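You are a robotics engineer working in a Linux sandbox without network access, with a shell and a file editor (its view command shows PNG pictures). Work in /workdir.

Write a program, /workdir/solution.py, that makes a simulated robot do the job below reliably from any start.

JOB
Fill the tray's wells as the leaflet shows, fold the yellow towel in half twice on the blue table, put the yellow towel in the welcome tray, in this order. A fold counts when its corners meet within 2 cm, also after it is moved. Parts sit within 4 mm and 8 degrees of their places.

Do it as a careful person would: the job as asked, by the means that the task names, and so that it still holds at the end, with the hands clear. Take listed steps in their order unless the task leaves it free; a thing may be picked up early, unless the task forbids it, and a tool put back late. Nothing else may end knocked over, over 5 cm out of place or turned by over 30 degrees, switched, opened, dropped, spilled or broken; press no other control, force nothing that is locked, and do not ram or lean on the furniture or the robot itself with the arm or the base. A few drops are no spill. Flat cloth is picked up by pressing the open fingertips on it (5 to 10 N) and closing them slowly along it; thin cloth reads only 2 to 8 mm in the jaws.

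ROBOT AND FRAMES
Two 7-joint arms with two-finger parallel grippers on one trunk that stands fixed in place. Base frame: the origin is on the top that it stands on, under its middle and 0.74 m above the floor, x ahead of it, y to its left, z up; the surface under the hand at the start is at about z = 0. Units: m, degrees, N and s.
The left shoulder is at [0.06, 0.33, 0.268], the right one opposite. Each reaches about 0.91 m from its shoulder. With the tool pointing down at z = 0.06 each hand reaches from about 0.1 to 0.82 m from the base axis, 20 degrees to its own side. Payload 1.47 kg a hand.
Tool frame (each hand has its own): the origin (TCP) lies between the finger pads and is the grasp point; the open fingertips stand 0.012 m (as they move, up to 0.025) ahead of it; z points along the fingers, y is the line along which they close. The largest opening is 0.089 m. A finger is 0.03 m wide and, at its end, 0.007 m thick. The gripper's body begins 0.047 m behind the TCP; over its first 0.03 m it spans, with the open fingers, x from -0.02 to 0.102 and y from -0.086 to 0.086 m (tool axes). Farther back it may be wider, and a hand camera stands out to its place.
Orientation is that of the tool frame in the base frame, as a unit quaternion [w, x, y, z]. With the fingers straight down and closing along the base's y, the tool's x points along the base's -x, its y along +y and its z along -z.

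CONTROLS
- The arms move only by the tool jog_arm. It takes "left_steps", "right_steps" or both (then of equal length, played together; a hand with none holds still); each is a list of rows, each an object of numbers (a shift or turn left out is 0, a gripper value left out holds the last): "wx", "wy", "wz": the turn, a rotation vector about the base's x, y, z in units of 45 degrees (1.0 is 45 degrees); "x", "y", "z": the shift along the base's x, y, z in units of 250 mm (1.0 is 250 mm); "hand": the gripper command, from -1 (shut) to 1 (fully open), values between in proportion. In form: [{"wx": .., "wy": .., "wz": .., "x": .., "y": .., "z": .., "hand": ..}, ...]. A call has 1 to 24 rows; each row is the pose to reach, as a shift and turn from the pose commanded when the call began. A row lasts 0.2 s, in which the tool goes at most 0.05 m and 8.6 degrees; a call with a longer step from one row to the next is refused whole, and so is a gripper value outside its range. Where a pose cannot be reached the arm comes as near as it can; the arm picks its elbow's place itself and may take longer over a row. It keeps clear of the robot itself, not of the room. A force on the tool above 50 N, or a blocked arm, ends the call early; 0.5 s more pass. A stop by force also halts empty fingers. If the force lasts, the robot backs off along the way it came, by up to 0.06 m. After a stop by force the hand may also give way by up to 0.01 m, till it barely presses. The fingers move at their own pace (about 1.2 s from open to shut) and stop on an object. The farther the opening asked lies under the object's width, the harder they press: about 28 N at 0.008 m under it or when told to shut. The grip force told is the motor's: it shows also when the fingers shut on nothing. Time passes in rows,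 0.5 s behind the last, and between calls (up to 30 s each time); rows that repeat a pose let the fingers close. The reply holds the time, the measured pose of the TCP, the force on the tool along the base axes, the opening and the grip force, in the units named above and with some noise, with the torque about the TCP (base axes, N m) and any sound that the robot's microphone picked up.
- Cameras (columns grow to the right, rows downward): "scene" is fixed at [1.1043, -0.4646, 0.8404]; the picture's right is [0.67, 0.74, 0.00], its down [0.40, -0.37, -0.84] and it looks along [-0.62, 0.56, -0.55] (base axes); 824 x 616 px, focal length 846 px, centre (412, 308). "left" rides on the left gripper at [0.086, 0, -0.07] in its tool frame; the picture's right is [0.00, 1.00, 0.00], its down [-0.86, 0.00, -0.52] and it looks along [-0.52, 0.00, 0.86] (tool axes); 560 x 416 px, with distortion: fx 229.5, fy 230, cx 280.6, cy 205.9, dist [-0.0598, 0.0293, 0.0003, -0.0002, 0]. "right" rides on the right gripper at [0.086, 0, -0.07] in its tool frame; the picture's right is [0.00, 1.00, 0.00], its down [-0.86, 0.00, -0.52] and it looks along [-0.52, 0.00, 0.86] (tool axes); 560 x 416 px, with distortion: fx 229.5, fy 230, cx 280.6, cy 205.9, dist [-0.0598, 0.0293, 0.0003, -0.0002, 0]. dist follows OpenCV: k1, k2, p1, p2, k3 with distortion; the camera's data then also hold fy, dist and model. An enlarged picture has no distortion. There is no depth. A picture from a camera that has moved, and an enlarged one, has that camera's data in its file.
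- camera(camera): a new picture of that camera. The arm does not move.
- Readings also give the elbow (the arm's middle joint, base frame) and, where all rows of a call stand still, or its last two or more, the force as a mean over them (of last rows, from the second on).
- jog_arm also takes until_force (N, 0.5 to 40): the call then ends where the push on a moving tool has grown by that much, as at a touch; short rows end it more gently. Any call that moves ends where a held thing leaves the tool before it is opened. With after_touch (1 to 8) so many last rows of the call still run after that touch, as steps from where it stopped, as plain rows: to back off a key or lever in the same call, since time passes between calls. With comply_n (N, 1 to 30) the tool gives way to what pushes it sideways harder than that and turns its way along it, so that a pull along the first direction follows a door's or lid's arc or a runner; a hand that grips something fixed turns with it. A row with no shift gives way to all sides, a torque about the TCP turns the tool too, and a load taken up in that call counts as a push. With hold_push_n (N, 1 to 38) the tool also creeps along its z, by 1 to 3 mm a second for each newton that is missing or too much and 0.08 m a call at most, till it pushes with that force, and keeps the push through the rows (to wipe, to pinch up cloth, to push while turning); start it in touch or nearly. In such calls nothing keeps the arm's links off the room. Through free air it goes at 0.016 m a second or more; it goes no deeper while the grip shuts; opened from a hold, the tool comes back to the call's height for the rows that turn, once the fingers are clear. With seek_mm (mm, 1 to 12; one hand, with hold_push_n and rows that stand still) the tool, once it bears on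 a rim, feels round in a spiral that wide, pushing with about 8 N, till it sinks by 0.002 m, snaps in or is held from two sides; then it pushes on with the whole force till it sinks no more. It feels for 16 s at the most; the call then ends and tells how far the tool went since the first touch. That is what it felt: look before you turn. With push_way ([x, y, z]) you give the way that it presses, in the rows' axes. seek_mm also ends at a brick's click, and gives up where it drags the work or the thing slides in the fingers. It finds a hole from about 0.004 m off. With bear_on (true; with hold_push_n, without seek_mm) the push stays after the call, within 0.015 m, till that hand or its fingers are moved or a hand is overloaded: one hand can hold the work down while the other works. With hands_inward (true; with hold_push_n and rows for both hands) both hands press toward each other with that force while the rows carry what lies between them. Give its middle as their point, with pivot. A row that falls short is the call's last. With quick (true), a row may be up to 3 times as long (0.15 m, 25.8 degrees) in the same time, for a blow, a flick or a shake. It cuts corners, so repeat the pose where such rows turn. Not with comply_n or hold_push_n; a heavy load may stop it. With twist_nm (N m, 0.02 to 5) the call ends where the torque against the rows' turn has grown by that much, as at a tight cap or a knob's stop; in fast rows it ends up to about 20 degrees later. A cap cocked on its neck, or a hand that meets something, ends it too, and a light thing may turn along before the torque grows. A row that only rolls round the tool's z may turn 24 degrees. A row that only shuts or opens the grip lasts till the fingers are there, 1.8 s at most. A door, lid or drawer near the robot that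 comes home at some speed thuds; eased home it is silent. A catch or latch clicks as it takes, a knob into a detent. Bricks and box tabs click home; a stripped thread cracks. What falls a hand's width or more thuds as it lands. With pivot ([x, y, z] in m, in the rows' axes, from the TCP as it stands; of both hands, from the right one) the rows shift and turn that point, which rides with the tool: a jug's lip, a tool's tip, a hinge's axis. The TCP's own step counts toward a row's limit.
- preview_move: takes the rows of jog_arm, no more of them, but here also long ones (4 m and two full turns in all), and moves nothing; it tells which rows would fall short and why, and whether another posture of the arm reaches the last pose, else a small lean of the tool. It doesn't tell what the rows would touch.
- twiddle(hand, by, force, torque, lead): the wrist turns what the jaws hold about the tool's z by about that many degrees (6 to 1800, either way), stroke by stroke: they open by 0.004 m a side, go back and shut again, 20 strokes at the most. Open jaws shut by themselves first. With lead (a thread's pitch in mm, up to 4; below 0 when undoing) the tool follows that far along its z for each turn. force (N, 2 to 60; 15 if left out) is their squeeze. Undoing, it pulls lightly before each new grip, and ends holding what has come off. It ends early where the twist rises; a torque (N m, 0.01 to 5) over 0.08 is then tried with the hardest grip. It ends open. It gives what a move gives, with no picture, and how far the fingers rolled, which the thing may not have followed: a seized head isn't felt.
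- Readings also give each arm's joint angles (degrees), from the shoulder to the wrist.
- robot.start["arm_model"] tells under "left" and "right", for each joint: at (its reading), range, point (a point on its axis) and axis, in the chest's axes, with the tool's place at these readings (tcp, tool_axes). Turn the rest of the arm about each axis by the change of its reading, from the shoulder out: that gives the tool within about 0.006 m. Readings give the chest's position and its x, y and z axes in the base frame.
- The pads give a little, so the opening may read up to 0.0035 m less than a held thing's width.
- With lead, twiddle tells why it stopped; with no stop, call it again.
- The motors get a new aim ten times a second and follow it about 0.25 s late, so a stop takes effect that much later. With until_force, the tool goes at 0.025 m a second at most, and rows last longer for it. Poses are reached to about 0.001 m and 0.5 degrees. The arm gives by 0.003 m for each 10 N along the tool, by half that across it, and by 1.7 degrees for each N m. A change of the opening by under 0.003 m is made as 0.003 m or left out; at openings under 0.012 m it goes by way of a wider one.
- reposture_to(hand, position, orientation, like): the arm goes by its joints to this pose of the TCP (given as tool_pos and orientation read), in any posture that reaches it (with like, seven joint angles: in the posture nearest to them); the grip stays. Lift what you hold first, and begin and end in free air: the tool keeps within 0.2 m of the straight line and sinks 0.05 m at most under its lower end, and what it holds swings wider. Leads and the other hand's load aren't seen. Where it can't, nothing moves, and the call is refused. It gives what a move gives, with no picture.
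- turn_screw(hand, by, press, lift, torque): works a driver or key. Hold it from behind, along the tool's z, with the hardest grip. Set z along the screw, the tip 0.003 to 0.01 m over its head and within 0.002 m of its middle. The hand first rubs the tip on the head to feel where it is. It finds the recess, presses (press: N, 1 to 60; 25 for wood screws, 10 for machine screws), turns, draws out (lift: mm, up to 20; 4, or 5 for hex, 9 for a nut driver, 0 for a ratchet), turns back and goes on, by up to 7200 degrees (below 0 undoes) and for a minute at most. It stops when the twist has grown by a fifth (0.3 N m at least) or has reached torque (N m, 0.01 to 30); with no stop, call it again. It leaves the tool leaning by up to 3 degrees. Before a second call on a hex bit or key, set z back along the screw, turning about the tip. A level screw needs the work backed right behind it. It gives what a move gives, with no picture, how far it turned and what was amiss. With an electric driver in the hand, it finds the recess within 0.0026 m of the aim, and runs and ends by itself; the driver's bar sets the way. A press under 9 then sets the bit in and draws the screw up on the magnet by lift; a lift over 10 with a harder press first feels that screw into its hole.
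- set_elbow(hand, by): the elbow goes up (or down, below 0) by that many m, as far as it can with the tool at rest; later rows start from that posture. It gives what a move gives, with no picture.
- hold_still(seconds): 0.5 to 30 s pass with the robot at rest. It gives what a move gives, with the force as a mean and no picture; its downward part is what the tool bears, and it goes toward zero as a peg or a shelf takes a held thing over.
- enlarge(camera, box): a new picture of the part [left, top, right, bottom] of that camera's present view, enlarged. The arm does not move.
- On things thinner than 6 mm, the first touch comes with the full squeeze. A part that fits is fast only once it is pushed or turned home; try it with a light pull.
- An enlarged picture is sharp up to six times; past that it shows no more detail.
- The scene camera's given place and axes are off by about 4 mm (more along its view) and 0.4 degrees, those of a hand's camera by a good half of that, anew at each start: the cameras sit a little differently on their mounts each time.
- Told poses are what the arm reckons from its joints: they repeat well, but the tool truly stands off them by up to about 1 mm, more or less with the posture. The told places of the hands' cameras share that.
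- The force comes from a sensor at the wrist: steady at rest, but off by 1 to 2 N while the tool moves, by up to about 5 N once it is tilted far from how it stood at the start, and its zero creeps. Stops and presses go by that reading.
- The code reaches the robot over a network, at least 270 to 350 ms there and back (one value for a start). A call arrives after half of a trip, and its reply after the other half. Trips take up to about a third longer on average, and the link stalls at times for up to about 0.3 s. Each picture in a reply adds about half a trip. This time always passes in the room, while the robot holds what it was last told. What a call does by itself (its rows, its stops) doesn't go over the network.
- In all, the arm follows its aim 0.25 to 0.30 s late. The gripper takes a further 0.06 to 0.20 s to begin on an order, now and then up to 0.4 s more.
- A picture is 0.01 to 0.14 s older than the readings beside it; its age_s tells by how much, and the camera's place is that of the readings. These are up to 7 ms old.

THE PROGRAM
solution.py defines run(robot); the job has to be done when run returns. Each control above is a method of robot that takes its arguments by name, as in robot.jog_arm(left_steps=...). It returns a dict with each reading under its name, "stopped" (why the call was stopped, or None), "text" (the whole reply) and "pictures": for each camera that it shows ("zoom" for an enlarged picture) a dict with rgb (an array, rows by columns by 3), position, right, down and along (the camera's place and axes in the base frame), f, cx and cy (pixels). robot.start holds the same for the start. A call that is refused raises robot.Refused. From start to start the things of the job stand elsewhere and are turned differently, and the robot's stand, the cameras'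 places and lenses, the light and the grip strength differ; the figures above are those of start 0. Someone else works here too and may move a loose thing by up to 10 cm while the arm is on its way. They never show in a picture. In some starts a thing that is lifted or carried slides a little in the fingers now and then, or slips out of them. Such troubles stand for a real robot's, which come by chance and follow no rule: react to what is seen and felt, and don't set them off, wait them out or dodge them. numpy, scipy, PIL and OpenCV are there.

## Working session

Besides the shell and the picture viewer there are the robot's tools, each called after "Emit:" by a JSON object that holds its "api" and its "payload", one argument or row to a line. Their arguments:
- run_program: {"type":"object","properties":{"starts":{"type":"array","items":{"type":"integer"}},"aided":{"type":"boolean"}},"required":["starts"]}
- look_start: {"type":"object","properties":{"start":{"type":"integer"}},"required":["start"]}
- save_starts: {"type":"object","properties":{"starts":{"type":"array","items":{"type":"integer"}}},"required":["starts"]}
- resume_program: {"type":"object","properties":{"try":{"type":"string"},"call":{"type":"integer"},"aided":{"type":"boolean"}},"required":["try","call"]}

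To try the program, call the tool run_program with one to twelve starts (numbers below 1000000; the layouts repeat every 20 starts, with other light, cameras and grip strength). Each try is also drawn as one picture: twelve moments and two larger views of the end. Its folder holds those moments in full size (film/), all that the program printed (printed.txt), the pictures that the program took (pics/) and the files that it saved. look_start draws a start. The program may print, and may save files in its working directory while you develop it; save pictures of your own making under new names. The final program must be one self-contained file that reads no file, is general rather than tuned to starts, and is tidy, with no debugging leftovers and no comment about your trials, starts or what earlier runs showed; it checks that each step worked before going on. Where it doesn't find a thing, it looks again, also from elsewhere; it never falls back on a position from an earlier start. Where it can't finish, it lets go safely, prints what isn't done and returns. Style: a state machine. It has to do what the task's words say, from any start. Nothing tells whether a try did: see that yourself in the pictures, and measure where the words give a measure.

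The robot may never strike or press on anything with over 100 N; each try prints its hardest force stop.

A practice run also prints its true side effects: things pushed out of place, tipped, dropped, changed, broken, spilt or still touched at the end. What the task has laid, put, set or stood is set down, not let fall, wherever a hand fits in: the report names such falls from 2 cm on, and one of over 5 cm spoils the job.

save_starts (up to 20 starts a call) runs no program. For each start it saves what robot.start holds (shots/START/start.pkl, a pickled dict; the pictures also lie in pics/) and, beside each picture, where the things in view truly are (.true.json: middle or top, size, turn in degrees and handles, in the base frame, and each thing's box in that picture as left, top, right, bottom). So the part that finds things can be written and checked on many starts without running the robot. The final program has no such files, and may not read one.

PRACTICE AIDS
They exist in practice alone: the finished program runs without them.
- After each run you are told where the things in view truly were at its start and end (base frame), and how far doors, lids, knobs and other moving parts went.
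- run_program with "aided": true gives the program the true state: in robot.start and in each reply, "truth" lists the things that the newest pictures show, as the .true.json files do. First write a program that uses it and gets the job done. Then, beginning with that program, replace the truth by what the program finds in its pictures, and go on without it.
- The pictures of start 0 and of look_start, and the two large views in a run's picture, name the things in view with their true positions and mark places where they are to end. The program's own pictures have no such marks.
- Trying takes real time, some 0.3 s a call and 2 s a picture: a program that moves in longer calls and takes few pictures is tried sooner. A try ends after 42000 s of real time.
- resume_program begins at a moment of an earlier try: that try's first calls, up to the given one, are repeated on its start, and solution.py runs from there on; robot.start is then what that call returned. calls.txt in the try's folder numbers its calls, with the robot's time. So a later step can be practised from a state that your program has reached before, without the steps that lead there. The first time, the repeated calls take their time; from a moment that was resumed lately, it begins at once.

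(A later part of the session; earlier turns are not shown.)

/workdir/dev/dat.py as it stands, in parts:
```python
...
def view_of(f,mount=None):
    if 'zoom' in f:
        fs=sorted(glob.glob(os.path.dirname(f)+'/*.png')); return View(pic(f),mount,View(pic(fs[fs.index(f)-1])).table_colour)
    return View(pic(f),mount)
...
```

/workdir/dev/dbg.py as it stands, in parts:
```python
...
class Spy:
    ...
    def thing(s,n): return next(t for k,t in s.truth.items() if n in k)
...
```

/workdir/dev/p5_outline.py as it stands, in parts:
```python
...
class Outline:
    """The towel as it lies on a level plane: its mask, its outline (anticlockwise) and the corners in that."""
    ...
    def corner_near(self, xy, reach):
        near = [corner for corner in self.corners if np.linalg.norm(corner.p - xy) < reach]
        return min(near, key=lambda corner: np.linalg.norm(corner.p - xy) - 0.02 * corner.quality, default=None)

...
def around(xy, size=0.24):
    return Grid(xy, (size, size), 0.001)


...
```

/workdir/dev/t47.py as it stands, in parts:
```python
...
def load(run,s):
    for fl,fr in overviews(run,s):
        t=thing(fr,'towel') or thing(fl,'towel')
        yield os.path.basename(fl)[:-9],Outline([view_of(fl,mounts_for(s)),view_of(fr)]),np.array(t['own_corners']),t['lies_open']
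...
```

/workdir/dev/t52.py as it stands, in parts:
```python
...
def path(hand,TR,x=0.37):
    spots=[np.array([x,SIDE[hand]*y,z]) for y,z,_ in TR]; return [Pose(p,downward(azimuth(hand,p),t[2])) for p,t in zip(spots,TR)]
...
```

View /workdir/view/a.jpg

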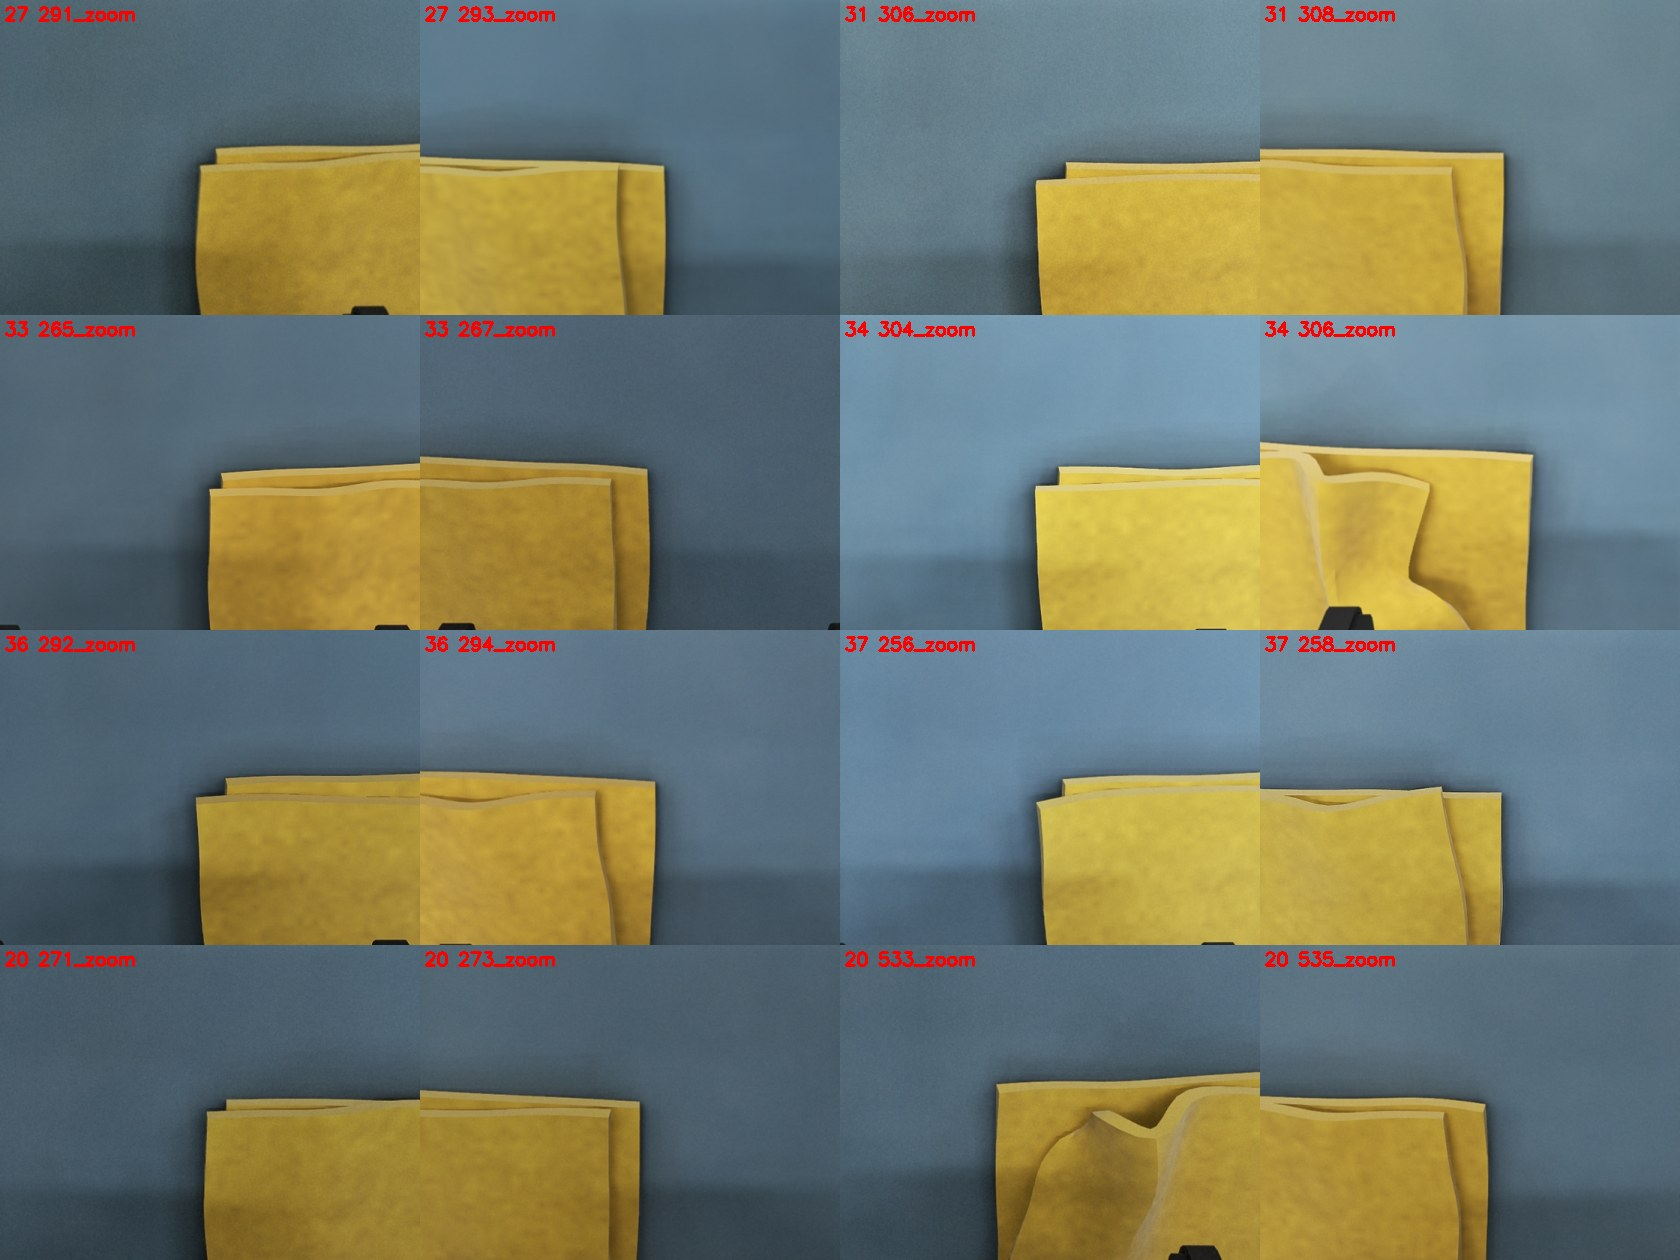

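```bash
cd /workdir/dev; cat t44.py | head -20; cat > t59.py <<'EOF'
"""collects corner close-ups with truth"""
from t48 import *
import pickle
out=[]
for d in sorted(glob.glob('/workdir/runs/0[345]*')):
    run,s=d.split('/')[-1].split('_start')
    if int(run)<37 or not os.path.exists(d+'/log.txt'): continue
    fs=sorted([f for f in glob.glob(d+'/pics/*.png') if not os.path.basename(f).startswith('000')],key=lambda f:int(os.path.basename(f).split('_')[0]))
    for f,z in zip(fs,fs[1:]):
        if 'zoom' not in z or not('left' in f or 'right' in f): continue
        try: t=thing(f,'towel')
        except Exception: continue
        v=view_of(f); zj=json.load(open(z[:-3]+'json'))
        if v.position[2]>0.215 or np.linalg.norm(np.array(zj['position'])-v.position)>0.01: continue
        C=np.array(t['own_corners']); dd=np.linalg.norm(C-v.position,axis=1); c=C[np.linalg.norm(C-C[dd.argmin()],axis=1)<0.09]
        if len(c) not in(2,4) or c[:,2].max()>0.05: continue
        floor=0.006*(c[:,2].min()>0.0075); top=floor+0.006*len(c)
        o=Outline([v],around(c[:,:2].mean(0)),floor+0.003*len(c)); k=o.corner_near(c[:,:2].mean(0),0.04)
        if k is None: print('no corner',f); continue
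        out.append(dict(f=f,z=z,c=c,floor=floor,top=top,p=k.p,sides=k.sides,cam=v.position,colour=v.table_colour))
pickle.dump(out,open('corners.pkl','wb')); print(len(out),sum(len(o['c'])==2 for o in out),sum(o['floor']>0 for o in out))
EOF
python3 t59.py
```

```text
from t27 import *
from p7_towel import *
def overviews(run,s):
    d=f'/workdir/runs/{run}_start{s}'; fs=[f for f in sorted(glob.glob(d+'/pics/*.png')) if not os.path.basename(f).startswith('000')]; k=-1; out=[]; st=None
    for l in open(d+'/log.txt'):
        w=l.split()
        if w[0]=='#': st=w[1]; cur=[]
        if len(w)>2 and w[2] in('camera','enlarge'):
            k+=1
            if w[2]=='camera' and st=='VIEW_TOWEL':
                cur.append(fs[k])
                if len(cur)==2: out.append(cur)
    return out
def top(fl,fr,s,size=(0.56,0.84),cell=0.002):
    g=Grid((0.31,0.03),size,cell); V=[view_of(fl,mounts_for(s)),view_of(fr)]
    a,b=topview(V[0],g,ticks=0),topview(V[1],g,ticks=0); Y=g.points(0)[...,1]; im=np.where((Y>0.0)[...,None],a,b).copy()
    o=Outline(V); t=thing(fr,'towel') or thing(fl,'towel')
    P=lambda p:tuple(int(round(c)) for c in g.to_cell(p))
    for c in o.corners: cv2.circle(im,P(c.p),4,(0,int(255*c.quality),0) if c.quality>0.25 else (0,0,0),1,cv2.LINE_AA)
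    H=long_hems(o)Traceback (most recent call last):
  File "/workdir/dev/t59.py", line 15, in <module>
    C=np.array(t['own_corners']); dd=np.linalg.norm(C-v.position,axis=1); c=C[np.linalg.norm(C-C[dd.argmin()],axis=1)<0.09]
               ~^^^^^^^^^^^^^^^
TypeError: 'NoneType' object is not subscriptable
```

```bash
cd /workdir; ls dev | tr '\n' ' '; wc -l dev/p*.py; cat solution.py
```

```text
__pycache__ bak balls0.pkl balls1.pkl dat.py dbg.py go.py kin.py lg lib0.py lying.pkl mm.py mock.py mont.py mounts.pkl mounts2.pkl o0.txt o1.txt p1_motion.py p2_view.py p3_things.py p3b_fit.py p3c_find.py p4_plan.py p5_outline.py p6_parts.py p7_towel.py prevq.pkl probes.pkl queue.txt seated.pkl t1.py t10.py t11.py t12.py t13.py t14.py t15.py t16.py t17.py t18.py t19.py t2.py t20.py t21.py t22.py t23.py t24.py t25.py t26.py t27.py t28.py t29.py t3.py t30.py t31.py t32.py t33.py t34.py t35.py t36.py t37.py t38.py t39.py t4.py t40.py t41.py t42.py t43.py t44.py t45.py t46.py t47.py t48.py t49.py t5.py t50.py t51.py t52.py t53.py t54.py t55.py t56.py t57.py t58.py t59.py t6.py t7.py t8.py t9.py tl.py variant.txt x1.py x10.py x11.py x12.py x13.py x14.py x15.py x16.py x17.py x18.py x19.py x2.py x20.py x21.py x22.py x23.py x24.py x25.py x26.py x27.py x28.py x29.py x3.py x4.py x5.py x6.py x7.py x8.py x9.py    488 dev/p1_motion.py
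   144 dev/p2_view.py
    95 dev/p3_things.py
   154 dev/p3b_fit.py
   202 dev/p3c_find.py
   137 dev/p4_plan.py
   224 dev/p5_outline.py
   520 dev/p6_parts.py
   615 dev/p7_towel.py
  2579 total
import sys
sys.path.insert(0,'/workdir/dev')
from x29 import run
```

```bash
cd /workdir; cat dev/p7_towel.py
```

```text
from p6_parts import *
TUNE = dict(stagger=0.008, landing=0.026, press=4, grip=(-0.012, 0.022, 42.0), carry_lean=42.0, mid=42.0, lean=42.0, touch=0.03, short=0.04, aside=0.0)
#<
# ----------------------------------------------------------------------------
# Taking hold of cloth
# ----------------------------------------------------------------------------

HOLDS_CLOTH = 0.0015         # the least opening that cloth leaves in the jaws
ONE_LAYER = 0.0082           # the most that a single layer leaves

# The inner fingertip stays on the anchor while the outer one comes `inward` and rolls the cloth up against it.
# R: the tool's orientation; opening, closed: before and after; step: how much higher the inner fingertip stands
Pinch = namedtuple("Pinch", "anchor inward R opening closed step")


def pinch_pose(pinch, opening, height, lean=0.0):
    """The tool's pose with the inner fingertip at this height over the anchor; it leans its fingers inward."""
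    lean += np.degrees(np.arctan2(pinch.step, max(opening, 0.03)))
    R = turn(lean * np.cross(at(pinch.inward, 0.0), UP)) @ pinch.R
    inner = np.sign(R[:2, 1] @ pinch.inward)
    return Pose(at(pinch.anchor, height) - R @ [0.0, inner * opening / 2, tip_reach(opening)], R)


def pinch_path(pinch, then=()):
    hover = pinch_pose(pinch, pinch.opening, 0.08)
    return [hover] + polyline([hover, pinch_pose(pinch, pinch.opening, 0.005), pinch_pose(pinch, pinch.closed, 0.005), *then])


def forward_of(along):
    """The direction square to this one that points away from the robot."""
    return left_of(along) * -np.sign(along[1])


def corner_pinch(outline, tip, inward, pitch, opening=0.045):
    spot = outline.pinch_spot(tip, inward, opening)
    return Pinch(spot + opening / 2 * inward, inward, downward(heading(forward_of(inward)), pitch), opening, 0.005, 0.0)


class ClothHands:
    """Pinching cloth up from the table and laying it down again."""

    def __init__(self, body):
        self.body = body

    def holding(self):
        return [hand for hand in HANDS if HOLDS_CLOTH <= self.body.opening(hand) < 0.028]

    def check(self, hands):
        for hand in hands:
            if hand not in self.holding():
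                raise Setback(f"the {hand} hand has lost the towel")

    def touch(self, pinches, force):
        for hand in pinches:
            here = self.body.pose(hand)
            self.body.move({hand: Pose(at(here.p, 0.008), here.R)}, step=0.005, until_force=force)

    def play(self, rows, openings, **options):
        """Plays rows in which the jaws move along with the hands."""
        steps = {hand + "_steps": [{**row, "hand": self.body.grip_value(opening)} for row, opening in zip(rows[hand], openings[hand])]
                 for hand in rows}
        stopped = self.body.call("jog_arm", **steps, **options)["stopped"]
        if stopped:
            raise Setback(stopped.split(";")[0])

    def stroke(self, pinches, shares, depth=0.0, **options):
        """Takes the jaws through these shares of their stroke, with the inner fingertips at rest."""
        rows, openings = {}, {}
        for hand, pinch in pinches.items():
            openings[hand] = pinch.closed + np.array(shares) * (pinch.opening - pinch.closed)
            rows[hand] = self.body.rows(hand, [pinch_pose(pinch, opening, -depth) for opening in openings[hand]],
                                        here=pinch_pose(pinch, openings[hand][0], 0.0))
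            if "hold_push_n" in options:
                openings[hand] = np.array(shares) * pinch.opening
                rows[hand] = [{**row, "z": 0.7 * row["z"]} for row in rows[hand]]
        self.play(rows, openings, **options)

    def take(self, pinches, free_down_to=0.035):
        """Presses the open fingertips on the cloth and closes them along it."""
        self.body.move({hand: pinch_pose(pinch, pinch.opening, free_down_to) for hand, pinch in pinches.items()})
        self.touch(pinches, 5)
        rows = 1 + round(max(pinch.opening for pinch in pinches.values()) / 0.012)
        self.stroke(pinches, [1.0, *np.linspace(1.0, 0.0, rows), 0.0, 0.0], hold_push_n=8)

    def unroll(self, pinches, depth=0.0015):
        """Presses the fingertips on the cloth and opens them along it, which draws a pleat flat."""
        self.touch(pinches, 3)
        self.stroke(pinches, np.linspace(0.0, 1.0, 7), depth)

    def smooth(self, pinches):
        self.body.move({hand: pinch_pose(pinch, pinch.closed, 0.04) for hand, pinch in pinches.items()},
                       max(pinch.closed for pinch in pinches.values()))
        self.unroll(pinches)

    def close_on_end(self, grip):
        """Closes the jaws while the lower fingertip lifts the packet's end off the table's edge."""
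        stations = np.linspace((*UNDER_THE_END[-1], grip.opening), (*TUNE["grip"], grip.closed), 9)
        rows = self.body.rows("left", [lower_tip_at(grip, *station) for station in stations[1:]])
        self.play({"left": rows}, {"left": stations[1:, 3]})
        self.body.grip(["left"], 0.0)
        self.check(["left"])

    def follow(self, stations):
        """Carries the cloth through these poses, both hands in step if there are two."""
        self.body.jog({hand: [station[hand] for station in stations] for hand in stations[0]}, step=0.04)
        self.check(stations[0])

    def rise(self, hands, shift):
        self.body.move({hand: self.body.shifted(hand, shift) for hand in hands})


# ----------------------------------------------------------------------------
# States: the towel
# ----------------------------------------------------------------------------

FORWARD, LEFTWARD = np.eye(2)
# (x, z, pitch) of both hands: from hanging in front of the table, back over its edge and down
HANGING = (0.57, 0.34, 0.0)
HALF_LAID = [(0.57, 0.28, 0.0), (0.45, 0.23, 0.0), (0.36, 0.17, -6.0), (0.29, 0.13, -10.0)]
LAID = [(0.27, 0.12, -14.0), (0.215, 0.045, -20.0)]
# (y toward the hand's own side, z, pitch) of one hand: up over the table's far side, then back and down
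TRAIL = [(-0.15, 0.36, 10.0), (-0.25, 0.57, 42.0), (-0.19, 0.51, 30.0), (0.0, 0.31, 5.0), (0.27, 0.05, 0.0)]
CARRY_HEIGHT = 0.4           # the packet hangs clear of the parts from here
OVERHANG = 0.033             # how far the packet's open end is slid over the table's edge
# (x from the table's edge, z, lean) of the lower fingertip: round that end and up under it
UNDER_THE_END = [(0.052, 0.07, 25.0), (0.052, 0.0, 30.0), (0.046, -0.022, 38.0), (0.01, -0.032, 50.0), (0.008, 0.003, 48.0)]
GRIPPING = (-0.012, 0.022, 42.0)
PEELING = [(-0.04, 0.08, 35.0), (-0.12, 0.19, 15.0), (-0.15, 0.27, 0.0), (-0.15, CARRY_HEIGHT - 0.025, 0.0)]


def lower_tip_at(grip, out, z, lean, opening=None):
    """The pose of the hand that holds the packet's end, by its lower fingertip; it leans back from the packet."""
    return pinch_pose(grip._replace(anchor=grip.anchor + out * grip.inward), opening or grip.closed, z, -lean)


def reaching_under(grip):
    return [lower_tip_at(grip, *station, grip.opening) for station in UNDER_THE_END]


def peeling_off(grip):
    return [lower_tip_at(grip, *station) for station in (GRIPPING, *PEELING)]


def over_corner(corner, ahead):
    return Pose(at(corner - 0.015 * ahead, 0.11), downward(heading(ahead)))


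class TowelStates:
    """The states that spread the towel, fold it twice and put it into the tray."""

    def __init__(self, body, scene):
        self.body, self.scene = body, scene
        self.cloth = ClothHands(body)
        self.outline = None
        self.choice = None       # the corners to take and the hands' pitches there
        self.drawn_by = None     # the hand that has just drawn the towel out
        self.hangs = 0           # how often it was hung out since
        self.misses = 0          # the tips in a row by which it could not be drawn out
        self.ends = None         # the front corners (left, right) of the folded towel
        self.packet = None       # the twice folded towel, its axis toward the open end
        self.front = TABLE_FRONT
        self.checkpoint = State.VIEW_TOWEL       # the state that looks at the towel anew after a setback
        self.tries = Counter()

    @property
    def centre(self):
        """The y about which the towel is worked, clear of the tray."""
        corners = placed(self.scene.tray, [at(TRAY_HALF * signs, 0.0) for signs in itertools.product((-1, 1), repeat=2)])
        return float(np.clip(corners[:, 1].min() - 0.36, -0.06, 0.0))

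    @property
    def bed(self):
        """The middle of the tray's compartment for the towel."""
        return placed(self.scene.tray, [BED_MIDDLE, 0.0, 0.0])[:2]

    def abreast(self, half_span, x, z, pitch):
        return {hand: lookout(self.centre + SIDE[hand] * half_span, x, z, pitch=pitch) for hand in HANDS}

    def go_both(self, plans, opening):
        self.body.side_by_side = True
        self.body.travel(plans, opening)

    def overview(self):
        """Finds the towel's outline from over the working place and, if it is not there, from farther along the table."""
        self.go_both({hand: [pose] for hand, pose in self.abreast(0.17, 0.45, 0.33, -15.0).items()}, 0.045)
        views = [self.scene.look(hand) for hand in HANDS]
        self.outline = Outline(views)
        for hand, pose in (("left", PARKED["left"]), ("right", lookout(-0.36))):
            if self.outline.area < 0.008 or SIDE[hand] * self.outline.middle[1] > 0.38:
                self.body.side_by_side = False
                views += filter(None, [self.scene.look_from(hand, pose)])
                self.outline = Outline(views)
        if self.outline.area < 0.008:
            raise GiveUp("the towel is not on the table")
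        return self.outline

    def close_up(self, hand, spot, level=0.004):
        return Outline([self.scene.look(hand)], around(spot), level)

    def view_towel(self):
        """Hangs the towel out by a long hem if one shows, else by its diagonal once that is drawn out."""
        self.checkpoint, self.packet = State.VIEW_TOWEL, None
        outline = self.overview()
        for left, right, flat in long_hems(outline, 0.095 if self.hangs == 1 else 0.045) if self.hangs < 4 else []:
            if self.choose(left, right):
                return State.FIRST_FOLD if flat and outline.area > 0.095 else State.SPREAD
        left, right = outline.farthest(LEFTWARD), outline.farthest(-LEFTWARD)
        if self.drawn_by and np.linalg.norm(left - right) > 0.49 and self.choose(left, right):
            return State.SPREAD
        return State.DRAW_OUT

    def start_over(self):
        """The towel is folded badly and has to be shaken out again."""
        self.hangs = 4
        return State.VIEW_TOWEL

    def choose(self, left, right):
        """Chooses these tips for the two hands. True if they can take them."""
        tips, along = {"left": left, "right": right}, unit(left - right)
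        pitches = {hand: self.pitch_for(hand, tips[hand], -SIDE[hand] * along, alone=False) for hand in HANDS}
        self.choice = tips, pitches
        return None not in pitches.values()

    def trail_path(self, hand):
        spots = [np.array([0.37, self.centre + SIDE[hand] * y, z]) for y, z, _ in TRAIL]
        stations = [Pose(spot, downward(azimuth(hand, spot), pitch)) for spot, (_, _, pitch) in zip(spots, TRAIL)]
        return stations[:1] + polyline(stations)

    def corner_path(self, hand, pinch, alone):
        """The way down to a pinch and up again; for one hand alone, on through drawing the towel out."""
        path = pinch_path(pinch, [pinch_pose(pinch, pinch.closed, 0.18 if alone else 0.1)])
        trail = self.trail_path(hand)
        return path + arc(hand, path[-1], trail[0]) + trail if alone else path

    def pitch_for(self, hand, tip, inward, alone):
        self.body.side_by_side = not alone
        for pitch in (0.0, -15.0, 15.0):
            pinch = corner_pinch(self.outline, tip, inward, pitch)
            room = hand_room(pinch_pose(pinch, pinch.opening, 0.005), pinch.opening, self.scene.pillars(None, False))
            if room > 0.0 and self.body.can_do(hand, self.corner_path(hand, pinch, alone)):
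                return pitch
        return None

    def take_corners(self, tips, pitches, inwards, one_layer):
        """Pinches the towel at these tips, each after a close look."""
        body = self.body
        pinches = {hand: corner_pinch(self.outline, tips[hand], inwards[hand], pitches[hand]) for hand in tips}
        body.travel({hand: self.corner_path(hand, pinch, alone=len(tips) == 1) for hand, pinch in pinches.items()}, 0.045)
        todo, openings = list(tips), dict.fromkeys(tips, 0.045)
        for attempt in range(4):
            for hand in todo:
                near = self.close_up(hand, tips[hand])
                corner = near.corner_near(tips[hand], 0.03)
                if not near.real.any() or np.linalg.norm(near.points[near.real] - tips[hand], axis=1).min() > 0.035:
                    raise Setback("the towel no longer lies as it did")
                pinches[hand] = corner_pinch(near, corner.p if corner else tips[hand], inwards[hand], pitches[hand], openings[hand])
            self.cloth.take({hand: pinches[hand] for hand in todo})
            doubled = [hand for hand in todo if one_layer and body.opening(hand) > ONE_LAYER and attempt < 2]
            todo = [hand for hand in todo if hand not in self.cloth.holding() or hand in doubled]
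            if not todo:
                return
            for hand in todo:
                openings[hand] += -0.008 if hand in doubled else 0.007
                if hand in doubled:
                    self.cloth.unroll({hand: pinches[hand]})
                body.grip([hand], openings[hand])
            body.move({hand: pinch_path(pinches[hand])[0] for hand in todo})
        raise Setback("the towel's corner could not be pinched")

    def draw_towel_out(self):
        """Lifts the towel by one tip, so that it falls open, and draws it out along the table."""
        outline = self.outline
        tips = ([outline.farthest(-SIDE[self.drawn_by] * LEFTWARD)] if self.drawn_by else []) + outline.tips()
        self.misses += 1
        for tip in np.roll(tips, 1 - self.misses, 0):
            inward = unit(outline.middle - tip + 1e-6 * LEFTWARD)
            for hand in HANDS if tip[1] > outline.middle[1] else HANDS[::-1]:
                pitch = self.pitch_for(hand, tip, inward, alone=True)
                if pitch is not None:
                    self.scene.park(OTHER[hand])
                    self.take_corners({hand: tip}, {hand: pitch}, {hand: inward}, one_layer=True)
                    self.misses = 0
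                    return self.trail(hand)
        raise Setback("no hand can reach a tip of the towel")

    def trail(self, hand):
        """Lifts what one hand holds till it hangs free, and lays it down toward that hand's side."""
        body, here, path = self.body, self.body.pose(hand), self.trail_path(hand)
        clear = CARRY_HEIGHT if apart(here, self.scene.tray) < 0.24 else 0.2
< truncated lines 290-327 >
...         return None
        square = abs(np.linalg.norm(left.p - right.p) - TOWEL_LENGTH) < 0.03 and abs(left.p[0] - right.p[0]) < 0.05
        return (left.p, right.p) if square and outline.waviness(right, left) < 0.004 else None

    def make_first_fold(self):
        """Lays the hanging towel's lower half on the table and the held hem on the lower one."""
        half = self.hang_out(one_layer=True)
        self.cloth.follow([self.abreast(half, *station) for station in HALF_LAID + [(0.35, 0.115, 10.0)]])
        hem = self.lower_hem()
        if hem is None:
            return self.lay_back(half, LAID)
        along = unit(hem[0] - hem[1])
        middle, ahead = np.mean(hem, 0) + TUNE["stagger"] * along, forward_of(along)
        R = downward(heading(ahead))
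        self.cloth.follow([{hand: Pose(at(middle - back * ahead + SIDE[hand] * half * along, z), R) for hand in HANDS}
                           for back, z in ((0.08, 0.1), (0.04, 0.07), (0.018, 0.042))])
        laid = {hand: Pinch(middle - 0.018 * ahead + SIDE[hand] * (half - 0.0025) * along, -SIDE[hand] * along, R, 0.055, 0.005, 0.0)
                for hand in HANDS}
        self.cloth.unroll(laid)
        self.cloth.rise(HANDS, 0.03 * UP)
        self.cloth.smooth({hand: pinch._replace(anchor=pinch.anchor + 0.008 * pinch.inward, opening=0.06, closed=0.025)
                           for hand, pinch in laid.items()})
        self.cloth.rise(HANDS, 0.08 * UP)
        return State.CHECK_STRIP

    def check_strip(self):
        """Measures the once folded towel and finds the front corners of its ends."""
        self.checkpoint = State.CHECK_STRIP
        strip = rectangle_of(self.overview())
        print(f"strip: {strip.length:.3f} by {strip.width:.3f}, fill {strip.fill:.2f}")
        if not strip.measures(TOWEL_LENGTH, TOWEL_WIDTH / 2):
            return self.start_over()
        ahead = forward_of(strip.along)
        self.ends = {hand: strip.corner(SIDE[hand] * strip.along, ahead) for hand in HANDS}
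        self.go_both({hand: [over_corner(end, ahead)] for hand, end in self.ends.items()}, 0.06)
        for hand in HANDS:
            corner = self.close_up(hand, self.ends[hand], 0.006).corner_near(self.ends[hand], 0.03)
            if corner is None:
                return self.look_again(State.CHECK_STRIP)
            self.ends[hand] = corner.p
        return State.SECOND_FOLD

    def look_again(self, state):
        """The folded towel's corner is not where it was: it is measured anew, and every third time folded anew."""
        self.tries[state] += 1
        return state if self.tries[state] % 3 else self.start_over()

    def make_second_fold(self):
        """Scoops one end of the strip up and turns it over on to the other end."""
        body = self.body
        body.side_by_side = False
        for hand in HANDS:
            pinch, path = self.second_fold_plan(hand)
            if body.can_do(hand, pinch_path(pinch, path)):
                break
        else:
            return self.start_over()
        self.scene.park(OTHER[hand])
        body.travel({hand: pinch_path(pinch, path)}, pinch.opening)
        start = self.ends[OTHER[hand]]
        if self.close_up(hand, start, 0.006).corner_near(start, 0.012) is None:
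            return self.look_again(State.CHECK_STRIP)
        self.cloth.take({hand: pinch})
        self.cloth.check([hand])
        self.cloth.follow([{hand: pose} for pose in path])
        body.grip([hand], 0.04)
        self.cloth.rise([hand], at(0.07 * pinch.inward, 0.04))
        self.packet = Rectangle(self.ends[hand] - TOWEL_LENGTH / 4 * pinch.inward - TOWEL_WIDTH / 4 * forward_of(pinch.inward),
                                pinch.inward, TOWEL_LENGTH / 2, TOWEL_WIDTH / 2, 1.0)
        return State.CHECK_PACKET

    def second_fold_plan(self, hand):
        start, end = self.ends[OTHER[hand]], self.ends[hand]
        length, along = np.linalg.norm(end - start), unit(end - start)
        ahead = forward_of(along)
        start, R = start - 0.055 * ahead, downward(heading(ahead))
        stations = [(0.07, 0.08, 10), (0.13, 0.16, 25), (0.52 * length, 0.215, 40), (0.72 * length, 0.18, 48),
                    (length - TUNE["landing"] - 0.035, 0.11, 48), (length - TUNE["landing"], 0.045, 48)]
        path = [Pose(at(start + way * along, z), turn(lean * np.cross(UP, at(along, 0.0))) @ R) for way, z, lean in stations]
        return Pinch(start + 0.056 * along, along, R, 0.06, 0.011, 0.004), path

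    def measure_packet(self, level):
        """Finds the twice folded towel from above, near where it was. True if it has its size."""
        middle = self.packet.middle
        for yaw in (0.0, azimuth("left", middle), 90.0):
            view = self.scene.look_from("left", Pose(at(middle + 0.03 * direction(yaw), 0.23), downward(yaw, -12.0)))
            found = rectangle_of(Outline([view] if view else [], around(middle, 0.5), level))
            print(f"packet: {found.length:.3f} by {found.width:.3f}, fill {found.fill:.2f}")
            if found.measures(TOWEL_LENGTH / 2, TOWEL_WIDTH / 2):
                self.packet = found._replace(along=found.along * np.sign(found.along @ self.packet.along))
                return True
        return False

    def all_as_planned(self):
        """Whether a new picture shows the packet and the table's edge where they are taken to be."""
        view = self.scene.look("left")
        front = table_front(view, self.packet.middle[1])
        if front and abs(front - self.front) > 0.012:
            self.front = front
            return False
        return Outline([view], around(self.packet.middle, 0.4), 0.012).fills(self.packet)

    def check_packet(self):
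        self.checkpoint = State.CHECK_PACKET
        if not self.measure_packet(0.012):
            return self.start_over()
        ready = abs(self.packet.corner(self.packet.along, 0.0)[0] - self.front - OVERHANG) < 0.008 and self.packet.along[0] > 0.99
        return State.STOW if ready else State.SLIDE

    def slide_packet(self):
        """Presses on the packet's middle, turns its open end to the front and slides that over the table's edge."""
        body, packet = self.body, self.packet
        goal = np.array([self.front + OVERHANG - packet.length / 2, self.centre + 0.17])
        for side in (90.0, -90.0):
            start = Pose(at(packet.middle, 0.055), downward(heading(packet.along) + side))
            end = Pose(at(goal, 0.055), downward(side))
            path = [raised(start, 0.08)] + polyline([raised(start, 0.08), start, end, raised(end, 0.08)])
            if body.can_do("left", path):
                break
        else:
            return self.start_over()
        body.travel({"left": path}, 0.085)
        if not self.all_as_planned():
            return self.look_again(State.CHECK_PACKET)
        body.move({"left": start})
        self.cloth.touch(["left"], 3)
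        here = body.pose("left")
        body.jog({"left": line(here, Pose(at(goal, here.p[2]), end.R), rows=20)}, hold_push_n=TUNE["press"])
        self.cloth.rise(["left"], 0.1 * UP)
        self.packet = packet._replace(middle=goal, along=FORWARD)
        return State.CHECK_PACKET

    def has_room(self, path, opening):
        return min(hand_room(tool, opening, self.scene.pillars(None, False)) for tool in path) > 0.0

    def layings(self, grip, ahead=0.06):
        """Ways to lay the held packet into the tray, closed end first, as paths that begin with a view of the tray."""
        tray, hang, paths = self.scene.tray, self.packet.length - 0.028, []
        stations = [(-0.6 * hang, CARRY_HEIGHT - 0.06, TUNE["carry_lean"] / 2), (-hang + TUNE["touch"], hang + 0.04, TUNE["carry_lean"]),
                    (-hang + TUNE["touch"], hang - 0.02, TUNE["carry_lean"]),
                    (-0.5 * hang, 0.62 * hang, TUNE["mid"]), (-0.04, 0.07, TUNE["lean"]), (0.0, 0.028, TUNE["lean"])]
        for way in (tray.R[:2, 1], -tray.R[:2, 1]):
            R = turn([0.0, 0.0, heading(way) - heading(grip.inward)]) @ grip.R
            laid = grip._replace(anchor=self.bed + (self.packet.length / 2 - TUNE["short"]) * way, inward=way, R=R)
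            path = [Pose(at(tray.p + ahead * R[:, 0], CARRY_HEIGHT), R)] + [lower_tip_at(laid, *station) for station in stations]
            if self.has_room(path, 0.04) and self.body.can_do("left", [path[0]] + polyline(path)):
                paths.append(path)
        return paths

    def come_to_end(self):
        """Takes the left hand to the packet's end, if possible in a posture that lasts for the whole carry.

        Returns the grip and the laying that it is fit for.
        """
        anchor, options = np.array([self.front, self.packet.corner(self.packet.along, 0.0)[1] + TUNE["aside"]]), []
        for side in (90.0, -90.0):
            grip = Pinch(anchor, FORWARD, downward(side), FULL_OPENING, 0.01, 0.0)
            stations = reaching_under(grip) + peeling_off(grip)
            taking = stations[:1] + polyline(stations)
            for laying in self.layings(grip):
                options.insert(0, (grip, laying, taking + arc("left", taking[-1], laying[0]) + polyline(laying)))
                options.append((grip, laying, taking))
        for grip, laying, way in options:
            with contextlib.suppress(OutOfReach):
                if self.body.can_do("left", way):
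                    self.body.travel({"left": way}, grip.opening)
                    return grip, laying
        raise OutOfReach("the left hand cannot take the folded towel to the tray")

    def come_over_tray(self, grip, laying):
        """Takes the hanging packet over the tray, wherever that now is. Returns the path that lays it."""
        scene = self.scene
        for ahead in (0.14, -0.02, 0.06, 0.14, 0.06):
            planned_for, seen, facing = scene.tray, False, -laying[0].R[:, 0]
            with contextlib.suppress(OutOfReach):
                self.body.travel({"left": [laying[0]] + polyline(laying)})
                seen, facing = scene.see_tray(scene.look("left")), -facing
            self.cloth.check(["left"])
            if seen and apart(scene.tray, planned_for) < 0.015:
                return [compose(scene.tray, compose(inverse(planned_for), pose)) for pose in laying[1:]]
            options = self.layings(grip, 0.06 if seen else ahead)
            if not options:
                break
            laying = max(options, key=lambda option: option[0].R[:, 0] @ facing)
        raise Setback("the towel could not be brought over the tray")

    def stow_packet(self):
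        """Takes the packet's overhanging end by its faces, carries it hanging and lays it into the tray."""
        body = self.body
        grip, laying = self.come_to_end()
        if not self.all_as_planned():
            return self.look_again(State.CHECK_PACKET)
        body.jog({"left": reaching_under(grip)[1:]}, step=0.015)
        self.cloth.close_on_end(grip)
        self.cloth.follow([{"left": pose} for pose in peeling_off(grip)[1:]])
        path = self.come_over_tray(grip, laying)
        self.cloth.follow([{"left": pose} for pose in path])
        outward = unit(-path[-1].R[:2, 2])
        body.grip(["left"], 0.04)
        body.jog({"left": [body.shifted("left", at(0.028 * outward, z)) for z in (0.03, 0.12)]}, step=0.02)
        self.packet = self.packet._replace(middle=self.bed, along=outward)
        return State.CHECK_STOWED

    def check_stowed(self):
        self.measure_packet(TRAY_FLOOR + 0.014)
        return State.DONE

    def recover(self):
        """After a setback: what is still held of the towel is laid on the table, and the hands rise."""
        body = self.body
        body.call("hold_still", seconds=0.5)
        high = [hand for hand in self.cloth.holding() if body.pose(hand).p[2] > 0.08]
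        if len(high) == 2:
            return self.lay_back(apart(body.pose("left"), body.pose("right")) / 2 - 0.005, HALF_LAID[2:-1] + LAID)
        free = [hand for hand in HANDS if hand not in high]
        body.grip(free, 0.05)
        low = [hand for hand in free if body.pose(hand).p[2] < 0.12]
        if low:
            self.cloth.rise(low, 0.09 * UP)
        body.side_by_side = False
        for hand in high:
            self.scene.park(OTHER[hand])
            return self.trail(hand)
        return self.checkpoint if self.checkpoint is State.VIEW_TOWEL else self.look_again(self.checkpoint)


# ----------------------------------------------------------------------------
# The state machine
# ----------------------------------------------------------------------------

MOST_VISITS = {State.VIEW_TOWEL: 30, State.RECOVER: 30}


class Job:
    """Runs the states till the job is done or cannot be."""

    def __init__(self, robot, start):
        self.body = Body(robot)
        self.scene = Scene(self.body, start)
        self.parts = PartStates(self.body, self.scene)
        self.towel = TowelStates(self.body, self.scene)
        self.stage = self.parts
        self.visits = Counter()

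    def step(self, state):
        self.visits[state] += 1
        if self.visits[state] > MOST_VISITS.get(state, 90):
            raise GiveUp(f"the step {state.name} was tried too often")
        if state is not State.RECOVER:
            self.stage = self.parts if hasattr(self.parts, state.value) else self.towel
        try:
            return getattr(self.stage, state.value)()
        except Setback as setback:
            print(f"{state.name}: {setback}")
            if state is State.RECOVER:
                self.let_go()
            return State.RECOVER

    def let_go(self):
        """Lowers what the hands hold till it rests on the table, opens them and lifts them clear."""
        body = self.body
        held = {hand: body.pose(hand) for hand in HANDS if body.grip_force(hand) > 5.0}
        with contextlib.suppress(Setback):
            if held:
                body.move({hand: Pose(np.array([min(pose.p[0], 0.4), pose.p[1], 0.04]), pose.R) for hand, pose in held.items()},
                          until_force=3)
        for hand in HANDS:
            with contextlib.suppress(Setback):
                body.grip([hand], body.opening(hand) + 0.02)
                body.move({hand: body.shifted(hand, max(0.0, 0.16 - body.pose(hand).p[2]) * UP)})

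    def not_done(self):
        return ([f"the {part.name} is not in its well" for part in self.scene.empty()]
                + ["the towel is not folded twice"] * (self.towel.packet is None) + ["the towel is not in the tray"])

    def run(self):
        state = State.SURVEY
        try:
            while state is not State.DONE:
                state = self.step(state)
        except GiveUp as reason:
            self.let_go()
            print(f"Stopped, since {reason}. Not done: {'; '.join(self.not_done())}.")
        else:
            print("The wells are filled, and the towel lies folded in the tray.")


def run(robot):
    Job(robot, robot.start).run()
```

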